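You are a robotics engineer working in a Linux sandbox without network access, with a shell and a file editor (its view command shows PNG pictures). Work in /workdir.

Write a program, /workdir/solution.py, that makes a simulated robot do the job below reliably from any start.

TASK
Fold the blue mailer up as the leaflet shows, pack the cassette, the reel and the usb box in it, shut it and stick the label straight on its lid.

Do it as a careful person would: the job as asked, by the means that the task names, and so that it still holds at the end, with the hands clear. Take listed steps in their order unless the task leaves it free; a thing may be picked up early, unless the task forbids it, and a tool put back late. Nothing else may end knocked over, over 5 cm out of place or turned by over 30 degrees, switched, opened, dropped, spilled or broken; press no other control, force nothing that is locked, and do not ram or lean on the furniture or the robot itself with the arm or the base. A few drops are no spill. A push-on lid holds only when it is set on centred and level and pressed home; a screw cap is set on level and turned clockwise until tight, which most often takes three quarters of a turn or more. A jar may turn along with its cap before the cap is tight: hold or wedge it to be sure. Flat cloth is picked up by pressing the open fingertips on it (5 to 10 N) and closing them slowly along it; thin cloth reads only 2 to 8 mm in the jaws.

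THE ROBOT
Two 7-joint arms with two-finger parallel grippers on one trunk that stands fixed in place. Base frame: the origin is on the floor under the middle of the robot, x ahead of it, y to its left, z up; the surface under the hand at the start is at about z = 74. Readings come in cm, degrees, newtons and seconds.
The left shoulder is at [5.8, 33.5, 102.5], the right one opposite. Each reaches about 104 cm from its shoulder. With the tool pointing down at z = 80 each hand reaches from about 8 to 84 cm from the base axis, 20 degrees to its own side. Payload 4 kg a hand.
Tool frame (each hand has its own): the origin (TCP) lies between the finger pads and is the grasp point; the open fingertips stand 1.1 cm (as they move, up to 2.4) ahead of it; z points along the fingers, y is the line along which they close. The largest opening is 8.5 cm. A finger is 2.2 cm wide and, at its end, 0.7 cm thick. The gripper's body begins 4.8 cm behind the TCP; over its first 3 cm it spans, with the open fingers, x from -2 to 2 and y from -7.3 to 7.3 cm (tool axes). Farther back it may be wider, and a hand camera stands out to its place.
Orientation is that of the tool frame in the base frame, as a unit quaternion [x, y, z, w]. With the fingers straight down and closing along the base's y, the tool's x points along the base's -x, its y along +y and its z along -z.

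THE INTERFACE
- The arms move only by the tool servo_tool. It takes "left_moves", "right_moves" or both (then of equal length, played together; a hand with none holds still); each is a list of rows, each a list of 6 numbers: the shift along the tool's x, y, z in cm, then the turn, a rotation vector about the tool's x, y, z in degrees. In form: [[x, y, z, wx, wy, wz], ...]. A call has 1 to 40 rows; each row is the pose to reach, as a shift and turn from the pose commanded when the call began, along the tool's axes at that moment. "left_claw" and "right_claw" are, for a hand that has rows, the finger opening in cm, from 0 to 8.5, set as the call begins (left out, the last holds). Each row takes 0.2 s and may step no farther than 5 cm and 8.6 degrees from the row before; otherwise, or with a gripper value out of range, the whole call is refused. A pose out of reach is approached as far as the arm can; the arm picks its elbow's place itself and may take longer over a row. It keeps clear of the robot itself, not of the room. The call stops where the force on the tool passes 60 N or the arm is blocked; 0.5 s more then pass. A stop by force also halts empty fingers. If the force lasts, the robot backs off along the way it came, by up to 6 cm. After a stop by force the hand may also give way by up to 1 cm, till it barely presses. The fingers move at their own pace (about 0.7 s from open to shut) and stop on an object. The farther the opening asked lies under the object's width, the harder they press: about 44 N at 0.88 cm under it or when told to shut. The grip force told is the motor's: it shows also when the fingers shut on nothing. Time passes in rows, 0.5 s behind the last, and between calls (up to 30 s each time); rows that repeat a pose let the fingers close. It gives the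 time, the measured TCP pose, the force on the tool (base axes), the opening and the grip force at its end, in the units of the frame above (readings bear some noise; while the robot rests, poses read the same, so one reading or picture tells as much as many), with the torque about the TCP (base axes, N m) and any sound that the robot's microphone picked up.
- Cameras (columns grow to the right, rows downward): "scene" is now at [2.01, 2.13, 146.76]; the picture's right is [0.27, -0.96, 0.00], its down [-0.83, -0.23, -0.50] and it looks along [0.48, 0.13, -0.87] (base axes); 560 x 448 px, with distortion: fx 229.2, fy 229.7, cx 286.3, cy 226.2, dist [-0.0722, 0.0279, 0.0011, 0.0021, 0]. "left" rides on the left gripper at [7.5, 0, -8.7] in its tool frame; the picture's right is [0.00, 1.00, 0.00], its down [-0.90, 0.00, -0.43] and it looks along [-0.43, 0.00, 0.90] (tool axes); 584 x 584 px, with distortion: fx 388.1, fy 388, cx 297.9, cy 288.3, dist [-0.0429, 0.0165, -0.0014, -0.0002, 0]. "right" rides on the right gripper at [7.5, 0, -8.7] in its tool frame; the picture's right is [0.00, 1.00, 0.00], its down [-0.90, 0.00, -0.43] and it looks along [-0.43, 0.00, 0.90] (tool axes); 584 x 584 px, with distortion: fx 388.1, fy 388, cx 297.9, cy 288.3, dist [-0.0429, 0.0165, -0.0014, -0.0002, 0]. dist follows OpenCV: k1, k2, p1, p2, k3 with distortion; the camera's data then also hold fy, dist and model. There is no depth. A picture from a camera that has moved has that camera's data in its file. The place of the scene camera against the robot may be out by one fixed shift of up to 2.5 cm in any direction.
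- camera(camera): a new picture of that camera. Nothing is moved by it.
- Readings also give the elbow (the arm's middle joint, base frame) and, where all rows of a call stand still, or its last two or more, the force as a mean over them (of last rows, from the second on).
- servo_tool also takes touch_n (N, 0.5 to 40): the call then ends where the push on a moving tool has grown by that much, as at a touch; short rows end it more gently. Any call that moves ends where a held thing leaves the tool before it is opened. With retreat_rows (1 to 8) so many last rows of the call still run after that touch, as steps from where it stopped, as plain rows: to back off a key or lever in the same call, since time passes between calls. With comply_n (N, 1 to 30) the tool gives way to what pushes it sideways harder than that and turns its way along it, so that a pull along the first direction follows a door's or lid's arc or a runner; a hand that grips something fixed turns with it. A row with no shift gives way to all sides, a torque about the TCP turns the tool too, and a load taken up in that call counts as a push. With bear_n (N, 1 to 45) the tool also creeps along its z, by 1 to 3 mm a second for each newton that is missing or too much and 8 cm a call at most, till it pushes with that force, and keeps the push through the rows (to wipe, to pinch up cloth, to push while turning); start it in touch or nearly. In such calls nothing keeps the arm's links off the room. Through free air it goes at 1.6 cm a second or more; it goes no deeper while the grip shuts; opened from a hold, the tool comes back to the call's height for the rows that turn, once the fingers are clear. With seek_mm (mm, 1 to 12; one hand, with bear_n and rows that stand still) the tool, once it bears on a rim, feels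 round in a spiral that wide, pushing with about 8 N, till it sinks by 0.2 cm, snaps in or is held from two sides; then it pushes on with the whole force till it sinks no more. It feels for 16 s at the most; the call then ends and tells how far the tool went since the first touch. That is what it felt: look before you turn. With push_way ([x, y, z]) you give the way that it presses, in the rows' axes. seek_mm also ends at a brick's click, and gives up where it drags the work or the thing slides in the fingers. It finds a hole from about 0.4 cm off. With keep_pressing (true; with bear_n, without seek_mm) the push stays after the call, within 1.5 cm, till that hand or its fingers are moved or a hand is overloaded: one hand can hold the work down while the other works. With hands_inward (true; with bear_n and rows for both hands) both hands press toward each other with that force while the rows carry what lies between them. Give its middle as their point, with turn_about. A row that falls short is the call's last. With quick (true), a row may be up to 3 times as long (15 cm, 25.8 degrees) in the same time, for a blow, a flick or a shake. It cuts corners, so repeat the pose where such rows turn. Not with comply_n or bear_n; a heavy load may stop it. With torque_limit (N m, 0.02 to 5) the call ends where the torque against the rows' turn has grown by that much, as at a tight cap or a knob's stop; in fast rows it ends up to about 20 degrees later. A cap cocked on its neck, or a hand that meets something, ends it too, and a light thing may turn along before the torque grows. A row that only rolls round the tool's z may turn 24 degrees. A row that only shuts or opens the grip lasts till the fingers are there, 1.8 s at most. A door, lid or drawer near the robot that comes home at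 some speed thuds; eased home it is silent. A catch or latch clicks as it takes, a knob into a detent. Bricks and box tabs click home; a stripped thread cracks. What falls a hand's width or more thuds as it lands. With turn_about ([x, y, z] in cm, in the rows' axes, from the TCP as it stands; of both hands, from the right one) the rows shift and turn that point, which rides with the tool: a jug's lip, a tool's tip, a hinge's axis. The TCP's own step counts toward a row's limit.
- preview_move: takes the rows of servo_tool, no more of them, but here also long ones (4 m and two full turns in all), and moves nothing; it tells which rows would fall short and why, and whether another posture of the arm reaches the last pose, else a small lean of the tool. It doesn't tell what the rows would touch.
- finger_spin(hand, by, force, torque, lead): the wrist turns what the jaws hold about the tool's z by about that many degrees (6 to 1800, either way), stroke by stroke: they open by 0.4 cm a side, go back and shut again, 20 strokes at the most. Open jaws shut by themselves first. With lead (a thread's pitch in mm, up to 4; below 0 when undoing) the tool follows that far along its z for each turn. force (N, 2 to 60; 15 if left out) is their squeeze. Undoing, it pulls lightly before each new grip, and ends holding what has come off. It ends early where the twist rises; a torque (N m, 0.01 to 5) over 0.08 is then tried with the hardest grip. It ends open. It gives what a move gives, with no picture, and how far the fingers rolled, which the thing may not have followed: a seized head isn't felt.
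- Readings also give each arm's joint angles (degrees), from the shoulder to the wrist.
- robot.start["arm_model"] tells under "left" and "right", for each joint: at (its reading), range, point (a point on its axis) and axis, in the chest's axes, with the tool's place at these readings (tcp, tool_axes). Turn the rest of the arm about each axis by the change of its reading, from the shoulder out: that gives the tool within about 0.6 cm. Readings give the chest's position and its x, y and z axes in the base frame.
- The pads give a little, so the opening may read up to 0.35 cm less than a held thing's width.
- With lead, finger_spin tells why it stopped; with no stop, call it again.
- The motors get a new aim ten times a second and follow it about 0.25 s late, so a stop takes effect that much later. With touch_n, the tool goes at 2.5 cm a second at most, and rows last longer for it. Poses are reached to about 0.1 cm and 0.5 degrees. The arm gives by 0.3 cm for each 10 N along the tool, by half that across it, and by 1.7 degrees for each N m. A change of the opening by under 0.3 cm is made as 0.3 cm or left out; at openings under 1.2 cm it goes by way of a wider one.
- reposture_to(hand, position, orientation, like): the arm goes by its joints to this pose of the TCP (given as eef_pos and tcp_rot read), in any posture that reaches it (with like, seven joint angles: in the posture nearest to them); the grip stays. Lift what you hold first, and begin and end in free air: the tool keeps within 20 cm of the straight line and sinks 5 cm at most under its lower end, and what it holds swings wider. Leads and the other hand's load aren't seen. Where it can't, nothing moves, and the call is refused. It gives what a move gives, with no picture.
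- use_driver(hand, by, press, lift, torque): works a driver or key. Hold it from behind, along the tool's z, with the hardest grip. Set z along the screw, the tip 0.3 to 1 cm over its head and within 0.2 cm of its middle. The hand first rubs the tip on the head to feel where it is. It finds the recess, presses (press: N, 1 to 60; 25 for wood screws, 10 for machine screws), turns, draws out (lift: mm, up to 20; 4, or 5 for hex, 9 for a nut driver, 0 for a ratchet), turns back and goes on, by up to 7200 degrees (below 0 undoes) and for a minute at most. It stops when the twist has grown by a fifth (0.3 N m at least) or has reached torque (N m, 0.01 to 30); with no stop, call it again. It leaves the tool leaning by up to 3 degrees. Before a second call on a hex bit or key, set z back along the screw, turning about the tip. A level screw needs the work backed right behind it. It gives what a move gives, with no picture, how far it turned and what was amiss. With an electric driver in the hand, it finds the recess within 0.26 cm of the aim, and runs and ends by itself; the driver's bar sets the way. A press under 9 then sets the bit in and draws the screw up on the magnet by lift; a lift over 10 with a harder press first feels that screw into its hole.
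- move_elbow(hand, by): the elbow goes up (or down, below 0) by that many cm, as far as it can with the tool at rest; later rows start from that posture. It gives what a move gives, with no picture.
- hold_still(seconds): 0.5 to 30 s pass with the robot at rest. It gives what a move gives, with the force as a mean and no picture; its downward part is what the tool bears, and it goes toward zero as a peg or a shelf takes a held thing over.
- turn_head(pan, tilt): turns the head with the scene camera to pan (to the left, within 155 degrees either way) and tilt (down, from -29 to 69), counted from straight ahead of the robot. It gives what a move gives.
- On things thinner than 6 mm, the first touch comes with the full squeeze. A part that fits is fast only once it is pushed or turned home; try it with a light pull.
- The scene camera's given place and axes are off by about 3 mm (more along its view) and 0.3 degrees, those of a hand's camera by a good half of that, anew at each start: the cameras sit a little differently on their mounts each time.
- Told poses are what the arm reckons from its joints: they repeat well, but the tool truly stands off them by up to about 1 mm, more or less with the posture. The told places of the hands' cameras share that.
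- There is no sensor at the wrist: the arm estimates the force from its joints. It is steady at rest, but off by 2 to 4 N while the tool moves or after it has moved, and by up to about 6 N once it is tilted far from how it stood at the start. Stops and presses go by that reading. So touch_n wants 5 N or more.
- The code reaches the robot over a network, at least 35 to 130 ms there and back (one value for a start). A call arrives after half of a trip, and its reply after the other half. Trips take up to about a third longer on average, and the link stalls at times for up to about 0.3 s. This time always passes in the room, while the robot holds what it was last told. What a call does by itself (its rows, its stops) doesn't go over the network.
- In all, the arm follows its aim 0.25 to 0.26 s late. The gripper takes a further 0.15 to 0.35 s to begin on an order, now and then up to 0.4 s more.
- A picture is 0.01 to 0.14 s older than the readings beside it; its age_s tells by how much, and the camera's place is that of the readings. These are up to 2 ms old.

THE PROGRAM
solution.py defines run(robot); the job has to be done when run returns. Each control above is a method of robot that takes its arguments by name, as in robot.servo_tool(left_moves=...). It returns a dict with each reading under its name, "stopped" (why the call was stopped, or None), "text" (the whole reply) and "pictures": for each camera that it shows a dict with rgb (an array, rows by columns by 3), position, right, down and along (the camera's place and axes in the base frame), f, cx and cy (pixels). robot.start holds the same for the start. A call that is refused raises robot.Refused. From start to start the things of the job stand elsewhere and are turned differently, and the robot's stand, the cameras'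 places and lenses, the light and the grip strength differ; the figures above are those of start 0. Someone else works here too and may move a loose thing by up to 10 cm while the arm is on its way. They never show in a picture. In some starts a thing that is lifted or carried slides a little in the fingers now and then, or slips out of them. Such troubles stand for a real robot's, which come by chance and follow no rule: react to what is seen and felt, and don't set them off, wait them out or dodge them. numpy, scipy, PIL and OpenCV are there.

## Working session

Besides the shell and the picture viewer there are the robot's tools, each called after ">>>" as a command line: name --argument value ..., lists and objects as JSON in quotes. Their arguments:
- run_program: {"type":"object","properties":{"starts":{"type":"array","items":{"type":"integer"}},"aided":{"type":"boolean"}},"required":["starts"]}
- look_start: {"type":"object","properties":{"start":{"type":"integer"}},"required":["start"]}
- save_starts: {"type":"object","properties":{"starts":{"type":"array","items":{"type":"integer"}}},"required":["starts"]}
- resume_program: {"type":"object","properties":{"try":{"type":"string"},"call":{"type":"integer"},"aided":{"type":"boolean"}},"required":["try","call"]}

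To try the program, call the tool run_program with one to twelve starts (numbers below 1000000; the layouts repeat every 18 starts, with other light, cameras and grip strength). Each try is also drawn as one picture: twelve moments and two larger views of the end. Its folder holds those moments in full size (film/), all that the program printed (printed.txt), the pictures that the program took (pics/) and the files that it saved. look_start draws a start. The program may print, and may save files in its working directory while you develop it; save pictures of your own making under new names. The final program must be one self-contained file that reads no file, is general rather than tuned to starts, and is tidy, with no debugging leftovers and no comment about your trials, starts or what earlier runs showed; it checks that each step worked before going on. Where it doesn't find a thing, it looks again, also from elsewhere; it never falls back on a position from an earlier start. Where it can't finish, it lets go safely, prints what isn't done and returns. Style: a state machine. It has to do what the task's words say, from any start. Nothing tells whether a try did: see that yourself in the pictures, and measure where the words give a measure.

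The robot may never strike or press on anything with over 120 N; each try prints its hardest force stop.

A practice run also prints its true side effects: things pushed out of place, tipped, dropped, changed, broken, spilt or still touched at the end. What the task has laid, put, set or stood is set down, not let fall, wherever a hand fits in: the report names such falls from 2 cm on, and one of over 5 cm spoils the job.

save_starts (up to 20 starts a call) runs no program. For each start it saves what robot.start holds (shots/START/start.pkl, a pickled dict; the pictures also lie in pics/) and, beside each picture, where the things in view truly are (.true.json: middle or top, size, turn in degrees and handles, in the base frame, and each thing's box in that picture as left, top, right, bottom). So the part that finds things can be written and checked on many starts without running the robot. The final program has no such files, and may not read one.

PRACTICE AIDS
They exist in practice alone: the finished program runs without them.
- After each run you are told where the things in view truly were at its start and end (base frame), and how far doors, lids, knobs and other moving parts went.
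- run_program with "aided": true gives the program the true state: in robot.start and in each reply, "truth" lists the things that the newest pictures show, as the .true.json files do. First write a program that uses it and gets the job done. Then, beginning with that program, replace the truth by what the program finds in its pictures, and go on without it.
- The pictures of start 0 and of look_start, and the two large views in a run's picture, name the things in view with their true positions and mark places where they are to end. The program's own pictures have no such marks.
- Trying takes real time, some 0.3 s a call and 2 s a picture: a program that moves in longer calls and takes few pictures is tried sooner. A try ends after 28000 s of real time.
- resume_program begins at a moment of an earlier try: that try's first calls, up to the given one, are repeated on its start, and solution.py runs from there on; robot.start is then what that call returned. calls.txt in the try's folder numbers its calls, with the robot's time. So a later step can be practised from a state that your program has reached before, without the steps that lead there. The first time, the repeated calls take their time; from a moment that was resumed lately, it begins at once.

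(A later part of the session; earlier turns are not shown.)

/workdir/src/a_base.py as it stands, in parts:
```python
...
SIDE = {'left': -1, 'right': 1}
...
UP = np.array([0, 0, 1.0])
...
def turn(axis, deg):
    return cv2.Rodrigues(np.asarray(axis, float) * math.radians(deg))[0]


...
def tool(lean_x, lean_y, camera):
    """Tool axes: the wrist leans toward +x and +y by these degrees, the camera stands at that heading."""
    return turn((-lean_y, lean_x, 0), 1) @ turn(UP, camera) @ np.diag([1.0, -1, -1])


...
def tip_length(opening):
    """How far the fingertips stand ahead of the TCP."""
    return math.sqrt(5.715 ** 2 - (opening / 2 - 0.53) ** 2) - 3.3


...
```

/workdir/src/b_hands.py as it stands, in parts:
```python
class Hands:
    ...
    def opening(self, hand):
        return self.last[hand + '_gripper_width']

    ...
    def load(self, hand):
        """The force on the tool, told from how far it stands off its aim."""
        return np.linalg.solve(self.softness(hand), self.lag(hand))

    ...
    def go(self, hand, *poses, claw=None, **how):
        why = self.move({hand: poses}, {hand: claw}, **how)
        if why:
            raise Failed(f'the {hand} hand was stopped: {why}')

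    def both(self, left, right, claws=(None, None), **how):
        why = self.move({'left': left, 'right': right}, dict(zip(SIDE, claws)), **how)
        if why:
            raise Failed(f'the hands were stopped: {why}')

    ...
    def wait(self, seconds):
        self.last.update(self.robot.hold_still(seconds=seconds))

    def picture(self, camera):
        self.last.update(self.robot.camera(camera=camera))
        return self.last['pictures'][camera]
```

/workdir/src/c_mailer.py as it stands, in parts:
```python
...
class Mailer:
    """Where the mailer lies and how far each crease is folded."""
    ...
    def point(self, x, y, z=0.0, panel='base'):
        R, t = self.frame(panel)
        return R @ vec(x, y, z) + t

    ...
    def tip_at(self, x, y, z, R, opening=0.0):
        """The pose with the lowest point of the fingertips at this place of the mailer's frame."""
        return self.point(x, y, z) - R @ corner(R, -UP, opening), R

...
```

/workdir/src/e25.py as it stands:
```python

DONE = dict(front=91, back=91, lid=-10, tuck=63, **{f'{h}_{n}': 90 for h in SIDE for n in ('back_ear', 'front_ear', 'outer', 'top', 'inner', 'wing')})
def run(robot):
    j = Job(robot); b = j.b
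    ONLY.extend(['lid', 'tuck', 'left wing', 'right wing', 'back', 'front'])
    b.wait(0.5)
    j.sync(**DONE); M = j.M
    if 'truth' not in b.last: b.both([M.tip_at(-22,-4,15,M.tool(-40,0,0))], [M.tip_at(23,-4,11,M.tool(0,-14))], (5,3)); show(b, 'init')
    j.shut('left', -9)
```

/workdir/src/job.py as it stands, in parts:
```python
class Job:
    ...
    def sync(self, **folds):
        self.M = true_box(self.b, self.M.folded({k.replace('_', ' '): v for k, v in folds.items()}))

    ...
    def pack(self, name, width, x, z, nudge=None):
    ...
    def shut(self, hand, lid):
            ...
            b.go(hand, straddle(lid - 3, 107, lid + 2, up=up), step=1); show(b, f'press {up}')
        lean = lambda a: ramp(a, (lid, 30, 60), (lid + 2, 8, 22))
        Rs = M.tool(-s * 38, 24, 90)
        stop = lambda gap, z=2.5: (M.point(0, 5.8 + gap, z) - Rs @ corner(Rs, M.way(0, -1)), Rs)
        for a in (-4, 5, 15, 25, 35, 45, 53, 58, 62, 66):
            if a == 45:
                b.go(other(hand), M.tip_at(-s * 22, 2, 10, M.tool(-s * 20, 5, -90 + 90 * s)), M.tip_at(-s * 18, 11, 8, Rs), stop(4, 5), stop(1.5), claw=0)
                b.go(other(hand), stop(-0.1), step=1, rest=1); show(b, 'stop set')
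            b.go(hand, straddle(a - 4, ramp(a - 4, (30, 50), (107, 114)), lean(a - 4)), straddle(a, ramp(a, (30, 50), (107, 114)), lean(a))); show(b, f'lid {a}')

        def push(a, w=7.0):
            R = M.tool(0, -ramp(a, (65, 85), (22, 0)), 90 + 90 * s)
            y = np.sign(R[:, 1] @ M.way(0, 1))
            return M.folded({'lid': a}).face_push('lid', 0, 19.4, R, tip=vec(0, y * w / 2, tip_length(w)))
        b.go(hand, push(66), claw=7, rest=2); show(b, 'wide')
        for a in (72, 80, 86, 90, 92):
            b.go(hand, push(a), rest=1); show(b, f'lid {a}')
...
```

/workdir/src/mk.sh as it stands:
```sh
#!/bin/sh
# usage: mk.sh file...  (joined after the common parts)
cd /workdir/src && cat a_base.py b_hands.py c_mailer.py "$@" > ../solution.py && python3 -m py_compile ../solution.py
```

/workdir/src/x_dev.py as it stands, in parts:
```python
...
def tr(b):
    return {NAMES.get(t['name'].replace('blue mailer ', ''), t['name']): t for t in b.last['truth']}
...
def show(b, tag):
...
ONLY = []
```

>>> resume_program --try "039_start6" --call 218 --aided true

```text
start 6: the program ran to its end; ended at 528 s after 31 calls; force stops 0; side effects: none; picture: runs/041_start6/film.png
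truly, at the start (base frame, cm): blue mailer middle [45.4, 0.3, 74.1], turned -85.0 degrees; cassette middle [76.5, -14.7, 74.8], turned -70.0 degrees; blue mailer inside top [45.8, 0.3, 74.3], turned -85.0 degrees; reel middle [45.3, -29.3, 74.8], turned -78.0 degrees; usb box middle [64.8, -19.9, 74.8], turned 152.0 degrees; label middle [50.0, 43.0, 81.5], turned -73.0 degrees; blue mailer left back ear middle [53.0, 12.6, 74.1], turned to 0.0 degrees (shut 90.0, open 0.0); blue mailer left outer wall middle [44.2, 12.9, 74.1], turned to -0.0 degrees (shut 90.0, open 0.0); blue mailer left wall top middle [43.8, 16.4, 74.1], turned to 0.0 degrees (shut 90.0, open 0.0); blue mailer left lid wing middle [61.9, 12.6, 74.1], turned to 0.0 degrees (shut 90.0, open 0.0); blue mailer left inner wall middle [43.5, 19.9, 74.1], turned to 0.0 degrees (shut 90.0, open 0.0); blue mailer back wall middle [54.2, 1.2, 74.1], turned to -0.0 degrees (shut 90.0, open 0.0); blue mailer right inner wall middle [47.2, -19.3, 74.1], turned to 0.0 degrees (shut 90.0, open 0.0); blue mailer lid middle [62.9, 2.0, 74.1], turned to -0.0 degrees (shut 90.0, open 0.0); blue mailer right wall top middle [46.9, -15.8, 74.1], turned to 0.0 degrees (shut 90.0, open 0.0); blue mailer left front ear middle [35.5, 10.9, 74.1], turned to -0.0 degrees (shut 90.0, open 0.0)
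truly, at the end (base frame, cm): blue mailer middle [44.5, 1.1, 74.1], turned -83.0 degrees; cassette middle [45.2, -0.6, 75.1], turned 7.0 degrees; blue mailer inside top [44.9, 1.2, 74.3], turned -83.0 degrees; reel middle [45.1, -0.4, 76.7], turned -71.0 degrees; usb box middle [44.3, 5.9, 75.1], turned -172.0 degrees; label middle [50.0, 43.0, 81.5], turned -73.0 degrees; blue mailer left wall top middle [43.5, 10.1, 80.6], turned to 91.5 degrees (shut 90.0, open 0.0); blue mailer left lid wing middle [43.3, 8.7, 81.9], turned to 102.0 degrees (shut 90.0, open 0.0); blue mailer left outer wall middle [43.4, 10.4, 77.4], turned to 89.6 degrees (shut 90.0, open 0.0); blue mailer left inner wall middle [43.5, 9.7, 77.4], turned to 87.8 degrees (shut 90.0, open 0.0); blue mailer right back ear middle [48.7, -7.5, 77.2], turned to 89.5 degrees (shut 90.0, open 0.0); blue mailer right wall top middle [45.6, -7.8, 80.7], turned to 85.8 degrees (shut 90.0, open 0.0); blue mailer tuck flap middle [38.4, 0.4, 86.1], turned to 52.8 degrees (shut 90.0, open 0.0); blue mailer right lid wing middle [45.1, -6.6, 81.9], turned to 102.2 degrees (shut 90.0, open 0.0); blue mailer right outer wall middle [45.7, -8.2, 77.4], turned to 89.6 degrees (shut 90.0, open 0.0); blue mailer right inner wall middle [45.6, -7.5, 77.5], turned to 93.6 degrees (shut 90.0, open 0.0)
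truly, parts that move: blue mailer left back ear turns from 90 (shut) to 0 (open) degrees: 0 at the start, 0 to 0 on the way, 0 at the end; blue mailer left outer wall turns from 90 (shut) to 0 (open) degrees: -0 at the start, -0 to 89.6 on the way, 89.6 at the end; blue mailer left wall top turns from 90 (shut) to 0 (open) degrees: 0 at the start, 0 to 91.6 on the way, 91.5 at the end; blue mailer left lid wing turns from 90 (shut) to 0 (open) degrees: 0 at the start, 0 to 102.4 on the way, 102 at the end; blue mailer left inner wall turns from 90 (shut) to 0 (open) degrees: 0 at the start, 0 to 87.8 on the way, 87.8 at the end; blue mailer back wall turns from 90 (shut) to 0 (open) degrees: -0 at the start, -0 to 91.2 on the way, 91.1 at the end; blue mailer right inner wall turns from 90 (shut) to 0 (open) degrees: 0 at the start, 0 to 93.6 on the way, 93.6 at the end; blue mailer lid turns from 90 (shut) to 0 (open) degrees: -0 at the start, -8.9 to 86.8 on the way, 53.8 at the end
d 5: back=91 front=90 LW=102 lid=9 RW=102 tuck=103 | 45.8,1.0,-82.9 t0 | lF[0,2,5]L[-4,0,2] rF[1,-1,0]L[0,1,-1] 
482 lid 15: back=91 front=90 LW=102 lid=18 RW=102 tuck=102 | 45.8,1.0,-82.9 t0 | lF[2,0,4]L[-4,0,2] rF[1,-1,0]L[0,1,-1] 
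483 lid 25: back=91 front=90 LW=102 lid=26 RW=102 tuck=103 | 45.8,1.0,-82.9 t0 | lF[0,2,2]L[-5,1,3] rF[1,-1,0]L[0,1,-1] 
484 lid 35: back=91 front=90 LW=102 lid=36 RW=102 tuck=104 | 45.8,1.0,-82.9 t0 | lF[-1,-1,4]L[-6,1,4] rF[1,0,0]L[0,1,-1] 
494 stop set: back=91 front=90 LW=102 lid=36 RW=102 tuck=104 | 45.8,1.0,-83.0 t0 | lF[-1,-1,3]L[-5,1,3] rF[1,-1,1]L[3,1,-3] 
495 lid 45: back=91 front=90 LW=102 lid=46 RW=102 tuck=106 | 45.9,1.0,-83.2 t0 | lF[0,1,7]L[-5,1,3] rF[3,-2,0]L[3,1,-3] 
496 lid 53: back=91 front=90 LW=102 lid=53 RW=102 tuck=107 | 45.9,1.0,-83.2 t0 | lF[-1,1,4]L[-6,1,5] rF[3,-1,0]L[3,1,-3] 
496 lid 58: back=91 front=90 LW=102 lid=58 RW=102 tuck=106 | 45.9,1.0,-82.9 t0 | lF[-3,-1,5]L[-6,1,4] rF[3,-2,0]L[3,1,-3] 
498 lid 62: back=91 front=90 LW=102 lid=58 RW=102 tuck=106 | 45.9,1.0,-82.9 t0 | lF[-3,-1,13]L[-6,2,12] rF[3,-2,0]L[3,1,-3] 
498 lid 66: back=91 front=90 LW=102 lid=58 RW=102 tuck=106 | 45.9,1.0,-82.9 t0 | lF[-4,2,19]L[-7,3,19] rF[3,-2,0]L[3,1,-3] 
500 wide: back=91 front=89 LW=102 lid=64 RW=102 tuck=79 | 45.4,1.1,-82.9 t0 | lF[-2,2,0]L[-4,1,2] rF[2,-3,-1]L[3,1,-3] 
501 lid 72: back=91 front=89 LW=102 lid=70 RW=102 tuck=64 | 45.3,1.0,-82.9 t0 | lF[-1,2,3]L[-4,0,3] rF[1,-3,-1]L[3,1,-3] 
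502 lid 80: back=91 front=89 LW=102 lid=78 RW=102 tuck=64 | 45.2,1.0,-82.9 t0 | lF[1,0,2]L[-5,0,4] rF[1,-2,0]L[3,1,-3] 
503 lid 86: back=91 front=90 LW=102 lid=84 RW=102 tuck=60 | 45.2,1.0,-82.9 t0 | lF[0,-1,3]L[-5,1,5] rF[2,-3,0]L[3,1,-3] 
504 lid 90: back=91 front=90 LW=102 lid=86 RW=102 tuck=54 | 45.2,1.0,-82.9 t0 | lF[1,1,10]L[-3,1,8] rF[2,-2,0]L[3,1,-3] 
505 lid 92: back=91 front=91 LW=102 lid=86 RW=102 tuck=52 | 45.2,1.0,-82.9 t0 | lF[2,3,12]L[-2,2,11] rF[2,-2,1]L[3,1,-3] 
506 pressed: back=91 front=91 LW=102 lid=86 RW=102 tuck=49 | 45.2,1.0,-82.9 t0 | lF[4,0,16]L[1,1,16] rF[2,-2,1]L[3,1,-3] 
512 dwelt: back=91 front=91 LW=102 lid=87 RW=102 tuck=44 | 45.2,1.0,-82.9 t0 | lF[3,0,15]L[1,2,16] rF[2,-2,0]L[3,1,-3] 
514 off: back=91 front=91 LW=102 lid=54 RW=102 tuck=53 | 44.5,1.1,-83.0 t0 | lF[1,2,1]L[-4,-1,2] rF[2,-3,0]L[3,1,-3] 
516 off: back=91 LW=102 lid=54 RW=102 | 44.6,1.1,-83.0 t0 | lF[-1,1,0]L[-3,0,2] rF[2,-3,1]L[3,1,-3] 
528 dwelt: LW=102 RW=102 tuck=53 | 44.5,1.1,-82.9 t0 | lF[0,1,1]L[-2,-1,2] rF[2,-1,1]L[1,1,-2]
```

```bash
cd /workdir/src; sed -i 's/(30, 50), (107, 114)/(35, 53), (107, 123)/g' job.py; ./mk.sh x_dev.py job.py e25.py
```

```text
(no output)
```

>>> resume_program --try "039_start6" --call 218 --aided true

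```text
start 6: the program ran to its end; ended at 527 s after 31 calls; force stops 0; side effects: none; picture: runs/042_start6/film.png
truly, at the start (base frame, cm): blue mailer middle [45.4, 0.3, 74.1], turned -85.0 degrees; cassette middle [76.5, -14.7, 74.8], turned -70.0 degrees; blue mailer inside top [45.8, 0.3, 74.3], turned -85.0 degrees; reel middle [45.3, -29.3, 74.8], turned -78.0 degrees; usb box middle [64.8, -19.9, 74.8], turned 152.0 degrees; label middle [50.0, 43.0, 81.5], turned -73.0 degrees; blue mailer left back ear middle [53.0, 12.6, 74.1], turned to 0.0 degrees (shut 90.0, open 0.0); blue mailer left outer wall middle [44.2, 12.9, 74.1], turned to -0.0 degrees (shut 90.0, open 0.0); blue mailer left wall top middle [43.8, 16.4, 74.1], turned to 0.0 degrees (shut 90.0, open 0.0); blue mailer left lid wing middle [61.9, 12.6, 74.1], turned to 0.0 degrees (shut 90.0, open 0.0); blue mailer left inner wall middle [43.5, 19.9, 74.1], turned to 0.0 degrees (shut 90.0, open 0.0); blue mailer back wall middle [54.2, 1.2, 74.1], turned to -0.0 degrees (shut 90.0, open 0.0); blue mailer right inner wall middle [47.2, -19.3, 74.1], turned to 0.0 degrees (shut 90.0, open 0.0); blue mailer lid middle [62.9, 2.0, 74.1], turned to -0.0 degrees (shut 90.0, open 0.0); blue mailer right wall top middle [46.9, -15.8, 74.1], turned to 0.0 degrees (shut 90.0, open 0.0); blue mailer left front ear middle [35.5, 10.9, 74.1], turned to -0.0 degrees (shut 90.0, open 0.0)
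truly, at the end (base frame, cm): blue mailer middle [44.6, 0.9, 74.1], turned -84.0 degrees; cassette middle [45.3, -0.8, 75.1], turned 7.0 degrees; blue mailer inside top [45.0, 1.0, 74.3], turned -84.0 degrees; reel middle [45.2, -0.6, 76.7], turned -72.0 degrees; usb box middle [44.4, 5.7, 75.1], turned -173.0 degrees; label middle [50.0, 43.0, 81.5], turned -73.0 degrees; blue mailer left wall top middle [43.6, 9.9, 80.6], turned to 91.5 degrees (shut 90.0, open 0.0); blue mailer left outer wall middle [43.6, 10.2, 77.4], turned to 89.6 degrees (shut 90.0, open 0.0); blue mailer left inner wall middle [43.7, 9.5, 77.4], turned to 87.8 degrees (shut 90.0, open 0.0); blue mailer left lid wing middle [43.9, 8.6, 78.1], turned to 101.9 degrees (shut 90.0, open 0.0); blue mailer right back ear middle [48.7, -7.7, 77.2], turned to 89.5 degrees (shut 90.0, open 0.0); blue mailer right wall top middle [45.6, -8.0, 80.7], turned to 85.7 degrees (shut 90.0, open 0.0); blue mailer right outer wall middle [45.6, -8.3, 77.4], turned to 89.6 degrees (shut 90.0, open 0.0); blue mailer right inner wall middle [45.6, -7.6, 77.5], turned to 93.6 degrees (shut 90.0, open 0.0); blue mailer right lid wing middle [45.6, -6.7, 78.1], turned to 102.2 degrees (shut 90.0, open 0.0); blue mailer lid middle [44.6, 1.0, 80.4], turned to 91.3 degrees (shut 90.0, open 0.0)
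truly, parts that move: blue mailer left back ear turns from 90 (shut) to 0 (open) degrees: 0 at the start, 0 to 0 on the way, 0 at the end; blue mailer left outer wall turns from 90 (shut) to 0 (open) degrees: -0 at the start, -0 to 89.6 on the way, 89.6 at the end; blue mailer left wall top turns from 90 (shut) to 0 (open) degrees: 0 at the start, 0 to 91.6 on the way, 91.5 at the end; blue mailer left lid wing turns from 90 (shut) to 0 (open) degrees: 0 at the start, 0 to 102.4 on the way, 101.9 at the end; blue mailer left inner wall turns from 90 (shut) to 0 (open) degrees: 0 at the start, 0 to 87.8 on the way, 87.8 at the end; blue mailer back wall turns from 90 (shut) to 0 (open) degrees: -0 at the start, -0 to 91.2 on the way, 91.1 at the end; blue mailer right inner wall turns from 90 (shut) to 0 (open) degrees: 0 at the start, 0 to 93.6 on the way, 93.6 at the end; blue mailer lid turns from 90 (shut) to 0 (open) degrees: -0 at the start, -8.9 to 91.3 on the way, 91.3 at the end
1 lid 5: back=91 front=90 LW=102 lid=9 RW=102 tuck=103 | 45.8,1.0,-82.9 t0 | lF[0,1,5]L[-5,0,2] rF[1,0,0]L[0,1,-1] 
482 lid 15: back=91 front=90 LW=102 lid=18 RW=102 tuck=102 | 45.8,1.0,-82.9 t0 | lF[2,0,3]L[-5,0,2] rF[1,0,0]L[0,1,-1] 
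483 lid 25: back=91 front=90 LW=102 lid=26 RW=102 tuck=103 | 45.8,1.0,-82.9 t0 | lF[0,3,2]L[-4,0,2] rF[1,0,0]L[0,1,-1] 
484 lid 35: back=91 front=90 LW=102 lid=35 RW=102 tuck=102 | 45.8,1.0,-82.9 t0 | lF[-1,-1,4]L[-6,1,4] rF[1,0,0]L[0,1,-1] 
494 stop set: back=91 front=90 LW=102 lid=36 RW=102 tuck=102 | 45.8,1.0,-83.2 t0 | lF[0,-1,3]L[-5,1,4] rF[1,-1,0]L[2,0,-2] 
495 lid 45: back=91 front=90 LW=102 lid=46 RW=102 tuck=109 | 45.9,1.0,-83.2 t0 | lF[-2,1,6]L[-6,0,4] rF[2,-2,1]L[3,0,-2] 
496 lid 53: back=91 front=90 LW=102 lid=54 RW=102 tuck=115 | 45.9,1.0,-82.9 t0 | lF[-3,1,5]L[-7,0,4] rF[2,-1,0]L[3,0,-2] 
496 lid 58: back=91 front=90 LW=102 lid=58 RW=102 tuck=115 | 45.9,1.0,-82.9 t0 | lF[-3,-1,6]L[-7,0,5] rF[3,-2,0]L[3,0,-2] 
498 lid 62: back=91 front=90 LW=102 lid=62 RW=102 tuck=114 | 45.9,1.0,-82.9 t0 | lF[-4,-2,7]L[-8,0,4] rF[3,-1,0]L[3,0,-2] 
498 lid 66: back=91 front=90 LW=102 lid=66 RW=102 tuck=114 | 45.9,1.0,-82.9 t0 | lF[-6,2,7]L[-7,0,5] rF[3,-1,0]L[3,0,-2] 
500 wide: back=91 front=90 LW=102 lid=63 RW=102 tuck=106 | 44.9,1.0,-83.7 t0 | lF[-1,2,1]L[-3,1,0] rF[0,-2,0]L[2,0,-2] 
501 lid 72: back=91 front=89 LW=102 lid=68 RW=102 tuck=104 | 44.8,0.9,-84.0 t0 | lF[-1,2,4]L[-4,0,3] rF[0,-2,0]L[2,0,-2] 
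502 lid 80: back=91 front=89 LW=102 lid=77 RW=102 tuck=100 | 44.7,0.9,-83.9 t0 | lF[0,2,3]L[-5,0,4] rF[0,-2,-1]L[2,0,-2] 
503 lid 86: back=91 front=89 LW=102 lid=85 RW=102 tuck=94 | 44.7,0.9,-83.9 t0 | lF[-1,-2,3]L[-4,0,1] rF[1,-3,0]L[2,1,-2] 
504 lid 90: back=91 front=89 LW=102 lid=89 RW=102 tuck=90 | 44.7,0.9,-83.9 t0 | lF[0,-1,5]L[-5,0,2] rF[1,-3,0]L[2,0,-2] 
505 lid 92: back=91 front=89 LW=102 lid=91 RW=102 tuck=88 | 44.7,0.9,-83.9 t0 | lF[0,1,5]L[-4,0,3] rF[1,-3,0]L[2,0,-2] 
506 pressed: back=91 front=89 LW=102 lid=91 RW=102 tuck=88 | 44.7,0.9,-83.9 t0 | lF[1,0,11]L[-2,-1,10] rF[1,-3,0]L[2,0,-2] 
512 dwelt: back=91 front=89 LW=102 lid=91 RW=102 tuck=88 | 44.7,0.9,-83.9 t0 | lF[1,0,11]L[-2,0,10] rF[1,-3,0]L[2,0,-2] 
513 off: back=91 front=89 LW=102 lid=91 RW=102 tuck=88 | 44.6,0.9,-83.7 t0 | lF[0,3,-1]L[-4,1,1] rF[1,-3,0]L[2,0,-2] 
515 off: back=91 LW=102 lid=91 RW=102 | 44.6,1.0,-83.8 t0 | lF[0,0,0]L[-2,0,2] rF[0,-4,-1]L[2,1,-2] 
527 dwelt: LW=102 lid=91 RW=102 | 44.6,0.9,-83.9 t0 | lF[0,0,1]L[-2,-1,2] rF[1,-1,1]L[1,2,-1]
```

```bash
cd /workdir
python3 - <<'E'
import json,glob
for f in glob.glob('/workdir/shots/6/pics/*scene*.true.json'):
    d=json.load(open(f))
    for t in (d if isinstance(d,list) else d.get('things',d)):
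        if 'label' in t['name'] or 'inside' in t['name'] or 'usb' in t['name'] or t['name']=='blue mailer': print(t)
E
tail -2 runs/042_start6/calls.txt
```

```text
{'name': 'blue mailer', 'centre': [45.4, 0.3, 74.1], 'size': [18.6, 11.3, 0.3], 'yaw': -85.0, 'tilt': 0, 'foot_top_z': [74.0, 74.3], 'box': [267, 238, 341, 277]}
{'name': 'blue mailer inside', 'top': [45.8, 0.3, 74.3], 'size': [14.2, 8.6], 'yaw': -85.0}
{'name': 'usb box', 'centre': [64.8, -19.9, 74.8], 'size': [8.0, 4.2, 1.6], 'yaw': 152.0, 'tilt': 0, 'foot_top_z': [74.0, 75.6], 'box': [364, 192, 389, 219]}
{'name': 'label', 'centre': [50.0, 43.0, 81.5], 'size': [10.0, 9.1, 0.0], 'yaw': -73.0, 'tilt': 0, 'foot_top_z': [81.4, 81.6], 'box': [126, 197, 165, 231]}
248 518.3 s servo_tool
249 526.8 s hold_still
```

View /workdir/pics/lab.png

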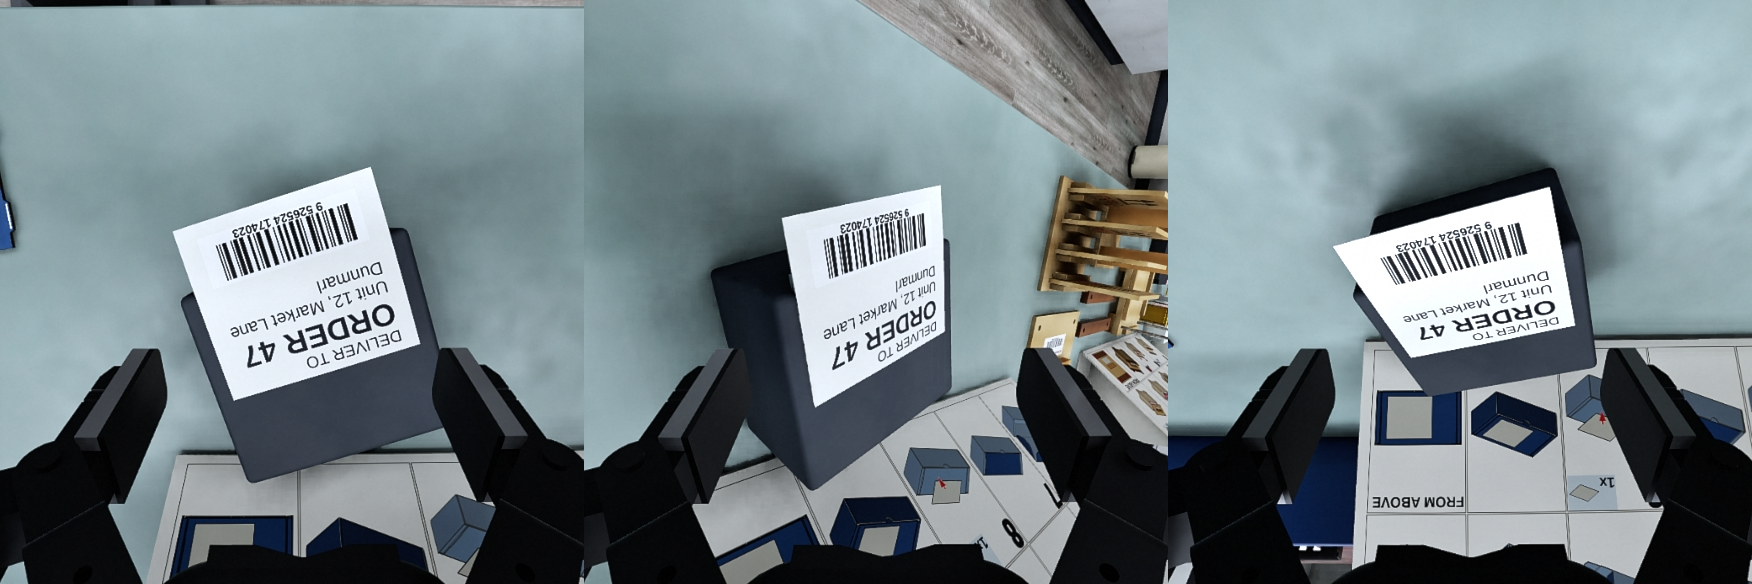

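```bash
cd /workdir/src; python3 - <<'E'
import json,glob
for s in range(18):
    f=glob.glob(f'/workdir/shots/{s}/pics/*scene*.true.json')[0]
    d=json.load(open(f)); d={t['name']:t for t in d}
    print(s,[(n[:4],d[n]['centre'][:2],d[n]['yaw']) for n in('label','blue mailer','cassette','reel','usb box') if n in d], d['label']['centre'][2], d['label']['size'], d['blue mailer']['size'], d['usb box']['size'])
E
cat > e26.py <<'E'

DONE = dict(front=91, back=91, lid=91, tuck=88, **{f'{h}_{n}': 90 for h in SIDE for n in ('back_ear', 'front_ear', 'outer', 'top', 'inner', 'wing')})
def lab(b, tag):
    t = tr(b).get('label') if 'truth' in b.last else None
    show(b, f'{tag} {t and {k: t[k] for k in ("centre", "yaw", "tilt", "foot_top_z", "size")}} w={b.opening("right")}')
def run(robot):
    j = Job(robot); b = j.b
    ONLY.extend(['lid'])
    b.wait(0.5)
    j.sync(**DONE); M = j.M
    if 'truth' not in b.last: b.both([M.tip_at(-20,3,15,M.tool(0,0,0))], [M.tip_at(20,12,12,M.tool(38,24,90))], (7,0)); show(b, 'init')
    L = Mailer(50, 43, -73)
    R = L.tool(79, -12, -90)
    R = turn(UP, L.yaw - 8) @ tool(80, 0, -90)
    at = lambda out=0, up=0: (L.point(3.1, -3.25, 7.5 + up) - (tip_length(0) + out) * R[:, 2], R)
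    eye = M.tool(-10, 12, 90)
    b.both([M.tip_at(-20, 8, 26, M.tool(0, 0, 0)), M.tip_at(-25, 12, 30, M.tool(0, 0, 0))], [M.tip_at(22, 4, 14, M.tool(30, 0, 180)), M.tip_at(14, -4, 14, M.tool(60, 0, -90))], (0, 2.6))
    b.go('right', at(16, 5), at(7, 0.4)); lab(b, 'before')
    b.go('right', at(0.1, 0.4), step=2, rest=1); lab(b, 'around')
    b.picture('right'); b.picture('scene')
    b.go('right', at(0, 0.7), claw=0, rest=5); lab(b, 'shut')
    b.picture('right')
    for up in (1.5, 3, 5, 8):
        b.go('right', at(0, up), step=0.7, rest=1); lab(b, f'up {up}')
        b.picture('right')
    b.picture('scene')
    b.go('right', at(14, 8), step=2, rest=1); lab(b, 'away')
    b.picture('right'); b.picture('scene'); b.picture('left')
E
./mk.sh x_dev.py job.py e26.py; cd /tmp; python3 /workdir/src/fake.py 44.6 0.9 -84 | cut -c1-260
```

```text
Traceback (most recent call last):
  File "<stdin>", line 4, in <module>
TypeError: string indices must be integers, not 'str'
```

>>> resume_program --try "042_start6" --call 249 --aided true

```text
start 6: the program ran to its end; ended at 552 s after 22 calls; force stops 0; side effects: tm label is still touched; picture: runs/043_start6/film.png
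truly, at the start (base frame, cm): blue mailer middle [45.4, 0.3, 74.1], turned -85.0 degrees; cassette middle [76.5, -14.7, 74.8], turned -70.0 degrees; blue mailer inside top [45.8, 0.3, 74.3], turned -85.0 degrees; reel middle [45.3, -29.3, 74.8], turned -78.0 degrees; usb box middle [64.8, -19.9, 74.8], turned 152.0 degrees; label middle [50.0, 43.0, 81.5], turned -73.0 degrees; blue mailer left back ear middle [53.0, 12.6, 74.1], turned to 0.0 degrees (shut 90.0, open 0.0); blue mailer left outer wall middle [44.2, 12.9, 74.1], turned to -0.0 degrees (shut 90.0, open 0.0); blue mailer left wall top middle [43.8, 16.4, 74.1], turned to 0.0 degrees (shut 90.0, open 0.0); blue mailer left lid wing middle [61.9, 12.6, 74.1], turned to 0.0 degrees (shut 90.0, open 0.0); blue mailer left inner wall middle [43.5, 19.9, 74.1], turned to 0.0 degrees (shut 90.0, open 0.0); blue mailer back wall middle [54.2, 1.2, 74.1], turned to -0.0 degrees (shut 90.0, open 0.0); blue mailer right inner wall middle [47.2, -19.3, 74.1], turned to 0.0 degrees (shut 90.0, open 0.0); blue mailer lid middle [62.9, 2.0, 74.1], turned to -0.0 degrees (shut 90.0, open 0.0); blue mailer right wall top middle [46.9, -15.8, 74.1], turned to 0.0 degrees (shut 90.0, open 0.0); blue mailer left front ear middle [35.5, 10.9, 74.1], turned to -0.0 degrees (shut 90.0, open 0.0)
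truly, at the end (base frame, cm): label middle [51.9, 28.9, 89.7], turned -69.0 degrees; blue mailer left wall top middle [43.6, 9.9, 80.6], turned to 91.5 degrees (shut 90.0, open 0.0); blue mailer left outer wall middle [43.6, 10.2, 77.4], turned to 89.6 degrees (shut 90.0, open 0.0); blue mailer left inner wall middle [43.7, 9.5, 77.4], turned to 87.8 degrees (shut 90.0, open 0.0); blue mailer lid middle [44.6, 1.0, 80.4], turned to 91.3 degrees (shut 90.0, open 0.0); label feeder middle [53.6, 44.1, 77.7], turned -73.0 degrees; blue mailer front wall middle [39.0, 0.3, 77.4], turned to 89.3 degrees (shut 90.0, open 0.0); blue mailer right wall top middle [45.6, -8.0, 80.7], turned to 85.7 degrees (shut 90.0, open 0.0); blue mailer right inner wall middle [45.6, -7.6, 77.5], turned to 93.6 degrees (shut 90.0, open 0.0); blue mailer right outer wall middle [45.6, -8.3, 77.4], turned to 89.6 degrees (shut 90.0, open 0.0); leaflet middle [73.0, 55.0, 87.3], turned -90.0 degrees
truly, parts that move: blue mailer left back ear turns from 90 (shut) to 0 (open) degrees: 0 at the start, 0 to 0 on the way, 0 at the end; blue mailer left outer wall turns from 90 (shut) to 0 (open) degrees: -0 at the start, -0 to 89.6 on the way, 89.6 at the end; blue mailer left wall top turns from 90 (shut) to 0 (open) degrees: 0 at the start, 0 to 91.6 on the way, 91.5 at the end; blue mailer left lid wing turns from 90 (shut) to 0 (open) degrees: 0 at the start, 0 to 102.4 on the way, 101.9 at the end; blue mailer left inner wall turns from 90 (shut) to 0 (open) degrees: 0 at the start, 0 to 87.8 on the way, 87.8 at the end; blue mailer back wall turns from 90 (shut) to 0 (open) degrees: -0 at the start, -0 to 91.2 on the way, 91.1 at the end; blue mailer right inner wall turns from 90 (shut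) to 0 (open) degrees: 0 at the start, 0 to 93.6 on the way, 93.6 at the end; blue mailer lid turns from 90 (shut) to 0 (open) degrees: -0 at the start, -8.9 to 91.3 on the way, 91.3 at the end
539 before {'centre': [50.0, 43.0, 81.5], 'yaw': -73.0, 'tilt': 0, 'foot_top_z': [81.4, 81.6], 'size': [10.0, 9.1, 0.0]} w=2.59: lid=91 | 44.6,0.9,-83.7 t0 | lF[0,2,-2]L[1,-1,-1] rF[2,-2,1]L[0,-3,1] 
541 around {'centre': [50.0, 43.0, 81.5], 'yaw': -73.0, 'tilt': 0, 'foot_top_z': [81.4, 81.6], 'size': [10.0, 9.1, 0.0]} w=2.59: lid=91 | 44.6,0.9,-83.7 t0 | lF[0,2,-2]L[1,0,-1] rF[1,1,3]L[0,-2,-1] 
543 shut {'centre': [50.0, 43.0, 81.9], 'yaw': -73.0, 'tilt': 4, 'foot_top_z': [81.4, 82.4], 'size': [10.0, 9.1, 0.0]} w=0.03: lid=91 | 44.6,0.9,-83.7 t0 | lF[0,2,-2]L[1,0,-1] rF[1,0,2]L[-1,-3,-1] 
545 up 1.5 {'centre': [50.0, 43.0, 82.4], 'yaw': -73.0, 'tilt': 10, 'foot_top_z': [81.5, 83.3], 'size': [10.0, 9.1, 0.0]} w=0.03: lid=91 | 44.6,0.9,-83.7 t0 | lF[0,2,-2]L[1,0,-1] rF[2,0,2]L[-1,-2,-1] 
546 up 3 {'centre': [49.9, 42.9, 83.1], 'yaw': -72.0, 'tilt': 18, 'foot_top_z': [81.5, 84.8], 'size': [10.0, 9.1, 0.0]} w=0.03: lid=91 | 44.6,0.9,-83.7 t0 | lF[0,2,-2]L[1,0,-1] rF[3,0,1]L[-1,-2,-1] 
548 up 5 {'centre': [49.7, 42.5, 84.3], 'yaw': -69.0, 'tilt': 29, 'foot_top_z': [81.6, 87.1], 'size': [10.0, 9.1, 0.0]} w=0.03: lid=91 | 44.6,0.9,-83.7 t0 | lF[0,2,-2]L[1,0,-1] rF[1,0,1]L[0,-2,-1] 
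549 up 8 {'centre': [49.7, 42.5, 87.3], 'yaw': -69.0, 'tilt': 29, 'foot_top_z': [84.6, 90.1], 'size': [10.0, 9.1, 0.0]} w=0.03: lid=91 | 44.6,0.9,-83.7 t0 | lF[0,2,-2]L[1,0,-1] rF[1,1,1]L[-1,-3,0] 
552 away {'centre': [51.9, 28.9, 89.7], 'yaw': -69.0, 'tilt': 29, 'foot_top_z': [86.9, 92.5], 'size': [10.0, 9.1, 0.0]} w=0.03: lid=91 | 44.6,0.9,-83.7 t0 | lF[0,1,-2]L[2,-1,-1] rF[0,0,1]L[-1,-2,-1]
```

```bash
cd /workdir/src; python3 - <<'E'
import json,glob
for s in range(18):
    f=glob.glob(f'/workdir/shots/{s}/pics/*scene*.true.json')[0]
    d=json.load(open(f)); d={t['name']:t for t in d['things']}
    print(s,[(n[:4],*d[n]['centre'][:2],d[n]['yaw']) for n in('label','blue mailer','cassette','reel','usb box') if n in d], d['label']['centre'][2], d['label']['size'][:2], d['blue mailer']['size'][:2], d['usb box']['size'])
E
```

```text
0 [('labe', 41.5, 45.1, -111.0), ('blue', 36.4, 7.8, -84.0), ('cass', 72.3, -25.6, -89.0), ('reel', 40.7, -22.5, 64.0), ('usb ', 55.3, -14.8, 44.0)] 81.5 [10.0, 9.1] [18.6, 11.3] [8.0, 4.2, 1.6]
1 [('labe', 37.2, 26.6, -89.0), ('blue', 48.9, -8.1, 163.0), ('cass', 38.9, -42.5, 170.0), ('reel', 71.0, -36.7, -152.0), ('usb ', 59.0, -37.0, -112.0)] 81.5 [10.0, 9.1] [18.6, 11.3] [8.0, 4.2, 1.6]
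2 [('labe', 34.9, 37.6, -86.0), ('blue', 49.4, -2.5, 10.0), ('cass', 34.5, -24.2, -128.0), ('reel', 50.5, -21.8, -19.0), ('usb ', 64.8, -27.2, 18.0)] 81.5 [10.0, 9.1] [18.6, 11.3] [8.0, 4.2, 1.6]
3 [('labe', 41.1, 36.1, -69.0), ('blue', 53.5, -6.8, -53.0), ('cass', 76.1, -18.6, 150.0), ('reel', 47.6, -31.1, -171.0), ('usb ', 57.2, -29.8, -128.0)] 81.5 [10.0, 9.1] [18.6, 11.3] [8.0, 4.2, 1.6]
4 [('labe', 39.3, 27.7, -85.0), ('blue', 47.2, 1.5, 148.0), ('cass', 32.6, -36.0, 127.0), ('reel', 57.0, -28.0, -131.0), ('usb ', 68.3, -29.3, 171.0)] 81.5 [10.0, 9.1] [18.6, 11.3] [8.0, 4.2, 1.6]
5 [('labe', 44.6, 27.4, -71.0), ('blue', 54.8, -6.3, -65.0), ('cass', 42.6, -36.1, 32.0), ('reel', 75.8, -31.2, 153.0), ('usb ', 67.6, -42.4, 164.0)] 81.5 [10.0, 9.1] [18.6, 11.3] [8.0, 4.2, 1.6]
6 [('labe', 50.0, 43.0, -73.0), ('blue', 45.4, 0.3, -85.0), ('cass', 76.5, -14.7, -70.0), ('reel', 45.3, -29.3, -78.0), ('usb ', 64.8, -19.9, 152.0)] 81.5 [10.0, 9.1] [18.6, 11.3] [8.0, 4.2, 1.6]
7 [('labe', 53.3, 37.5, -90.0), ('blue', 61.6, -4.5, 36.0), ('cass', 49.4, -28.2, 18.0), ('reel', 69.2, -34.5, -132.0), ('usb ', 80.3, -18.3, -13.0)] 81.5 [10.0, 9.1] [18.6, 11.3] [8.0, 4.2, 1.6]
8 [('labe', 29.2, 46.1, -103.0), ('blue', 36.6, -1.1, -123.0), ('cass', 36.4, -25.2, 143.0), ('reel', 51.7, -11.4, -133.0), ('usb ', 64.9, -14.7, 138.0)] 81.5 [10.0, 9.1] [18.6, 11.3] [8.0, 4.2, 1.6]
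9 [('labe', 44.3, 35.6, -83.0), ('blue', 54.5, 2.5, -79.0), ('cass', 50.2, -31.6, -97.0), ('reel', 59.3, -26.7, -89.0), ('usb ', 71.5, -25.0, 121.0)] 81.5 [10.0, 9.1] [18.6, 11.3] [8.0, 4.2, 1.6]
10 [('labe', 43.4, 19.9, -90.0), ('blue', 54.4, -15.6, 53.0), ('cass', 61.9, -43.5, -20.0), ('reel', 71.4, -43.6, 105.0), ('usb ', 73.5, -30.3, -144.0)] 81.5 [10.0, 9.1] [18.6, 11.3] [8.0, 4.2, 1.6]
11 [('labe', 47.1, 27.3, -93.0), ('blue', 60.9, -9.6, 35.0), ('cass', 71.9, -36.7, -22.0), ('reel', 48.7, -39.0, 164.0), ('usb ', 62.4, -33.9, 66.0)] 81.5 [10.0, 9.1] [18.6, 11.3] [8.0, 4.2, 1.6]
12 [('labe', 35.5, 45.7, -66.0), ('blue', 44.7, -0.1, -119.0), ('cass', 29.3, -14.4, 82.0), ('reel', 68.5, -27.4, -57.0), ('usb ', 43.5, -27.7, 2.0)] 81.5 [10.0, 9.1] [18.6, 11.3] [8.0, 4.2, 1.6]
13 [('labe', 49.7, 35.0, -89.0), ('blue', 53.8, -6.5, -55.0), ('cass', 60.4, -32.7, -167.0), ('reel', 50.0, -33.0, -67.0), ('usb ', 78.1, -26.0, -128.0)] 81.5 [10.0, 9.1] [18.6, 11.3] [8.0, 4.2, 1.6]
14 [('labe', 50.3, 38.8, -72.0), ('blue', 52.3, 4.8, -123.0), ('cass', 59.8, -31.7, 130.0), ('reel', 52.3, -18.3, 63.0), ('usb ', 70.5, -22.6, -99.0)] 81.5 [10.0, 9.1] [18.6, 11.3] [8.0, 4.2, 1.6]
15 [('labe', 45.3, 32.8, -98.0), ('blue', 39.0, -4.8, -103.0), ('cass', 52.5, -30.5, -63.0), ('reel', 57.5, -41.0, 33.0), ('usb ', 68.9, -38.3, -83.0)] 81.5 [10.0, 9.1] [18.6, 11.3] [8.0, 4.2, 1.6]
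16 [('labe', 35.7, 29.3, -102.0), ('blue', 50.7, 6.7, -157.0), ('cass', 45.8, -29.1, 154.0), ('reel', 59.2, -32.9, -157.0), ('usb ', 70.4, -24.0, -135.0)] 81.5 [10.0, 9.1] [18.6, 11.3] [8.0, 4.2, 1.6]
17 [('labe', 40.5, 36.3, -97.0), ('blue', 50.9, -5.8, -119.0), ('cass', 78.4, -16.9, 6.0), ('reel', 52.9, -30.0, 21.0), ('usb ', 73.3, -26.0, 134.0)] 81.5 [10.0, 9.1] [18.6, 11.3] [8.0, 4.2, 1.6]
```

```bash
cd /workdir/runs/043_start6/pics; ls *.png; cat > /workdir/dev/sheet.py <<'E'
import sys,cv2,numpy as np
out,cols,size=sys.argv[1],int(sys.argv[2]),int(sys.argv[3]); ims=[]
for f in sys.argv[4:]:
    im=cv2.imread(f); s=size/max(im.shape[:2]); im=cv2.resize(im,None,fx=s,fy=s,interpolation=cv2.INTER_AREA if s<1 else cv2.INTER_CUBIC)
    c=np.zeros((size,size,3),np.uint8); c[:im.shape[0],:im.shape[1]]=im[:size,:size]; cv2.putText(c,'/'.join(f.split('/')[-3::2]),(4,size-6),0,0.45,(0,255,255),1); ims.append(c)
while len(ims)%cols: ims.append(np.zeros_like(ims[0]))
cv2.imwrite(out,np.vstack([np.hstack(ims[i:i+cols]) for i in range(0,len(ims),cols)]))
E
python3 /workdir/dev/sheet.py /workdir/pics/s.png 4 440 *.png
```

```text
312_right.png
313_scene.png
315_right.png
317_right.png
319_right.png
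321_right.png
323_right.png
324_scene.png
326_right.png
327_scene.png
328_left.png
```

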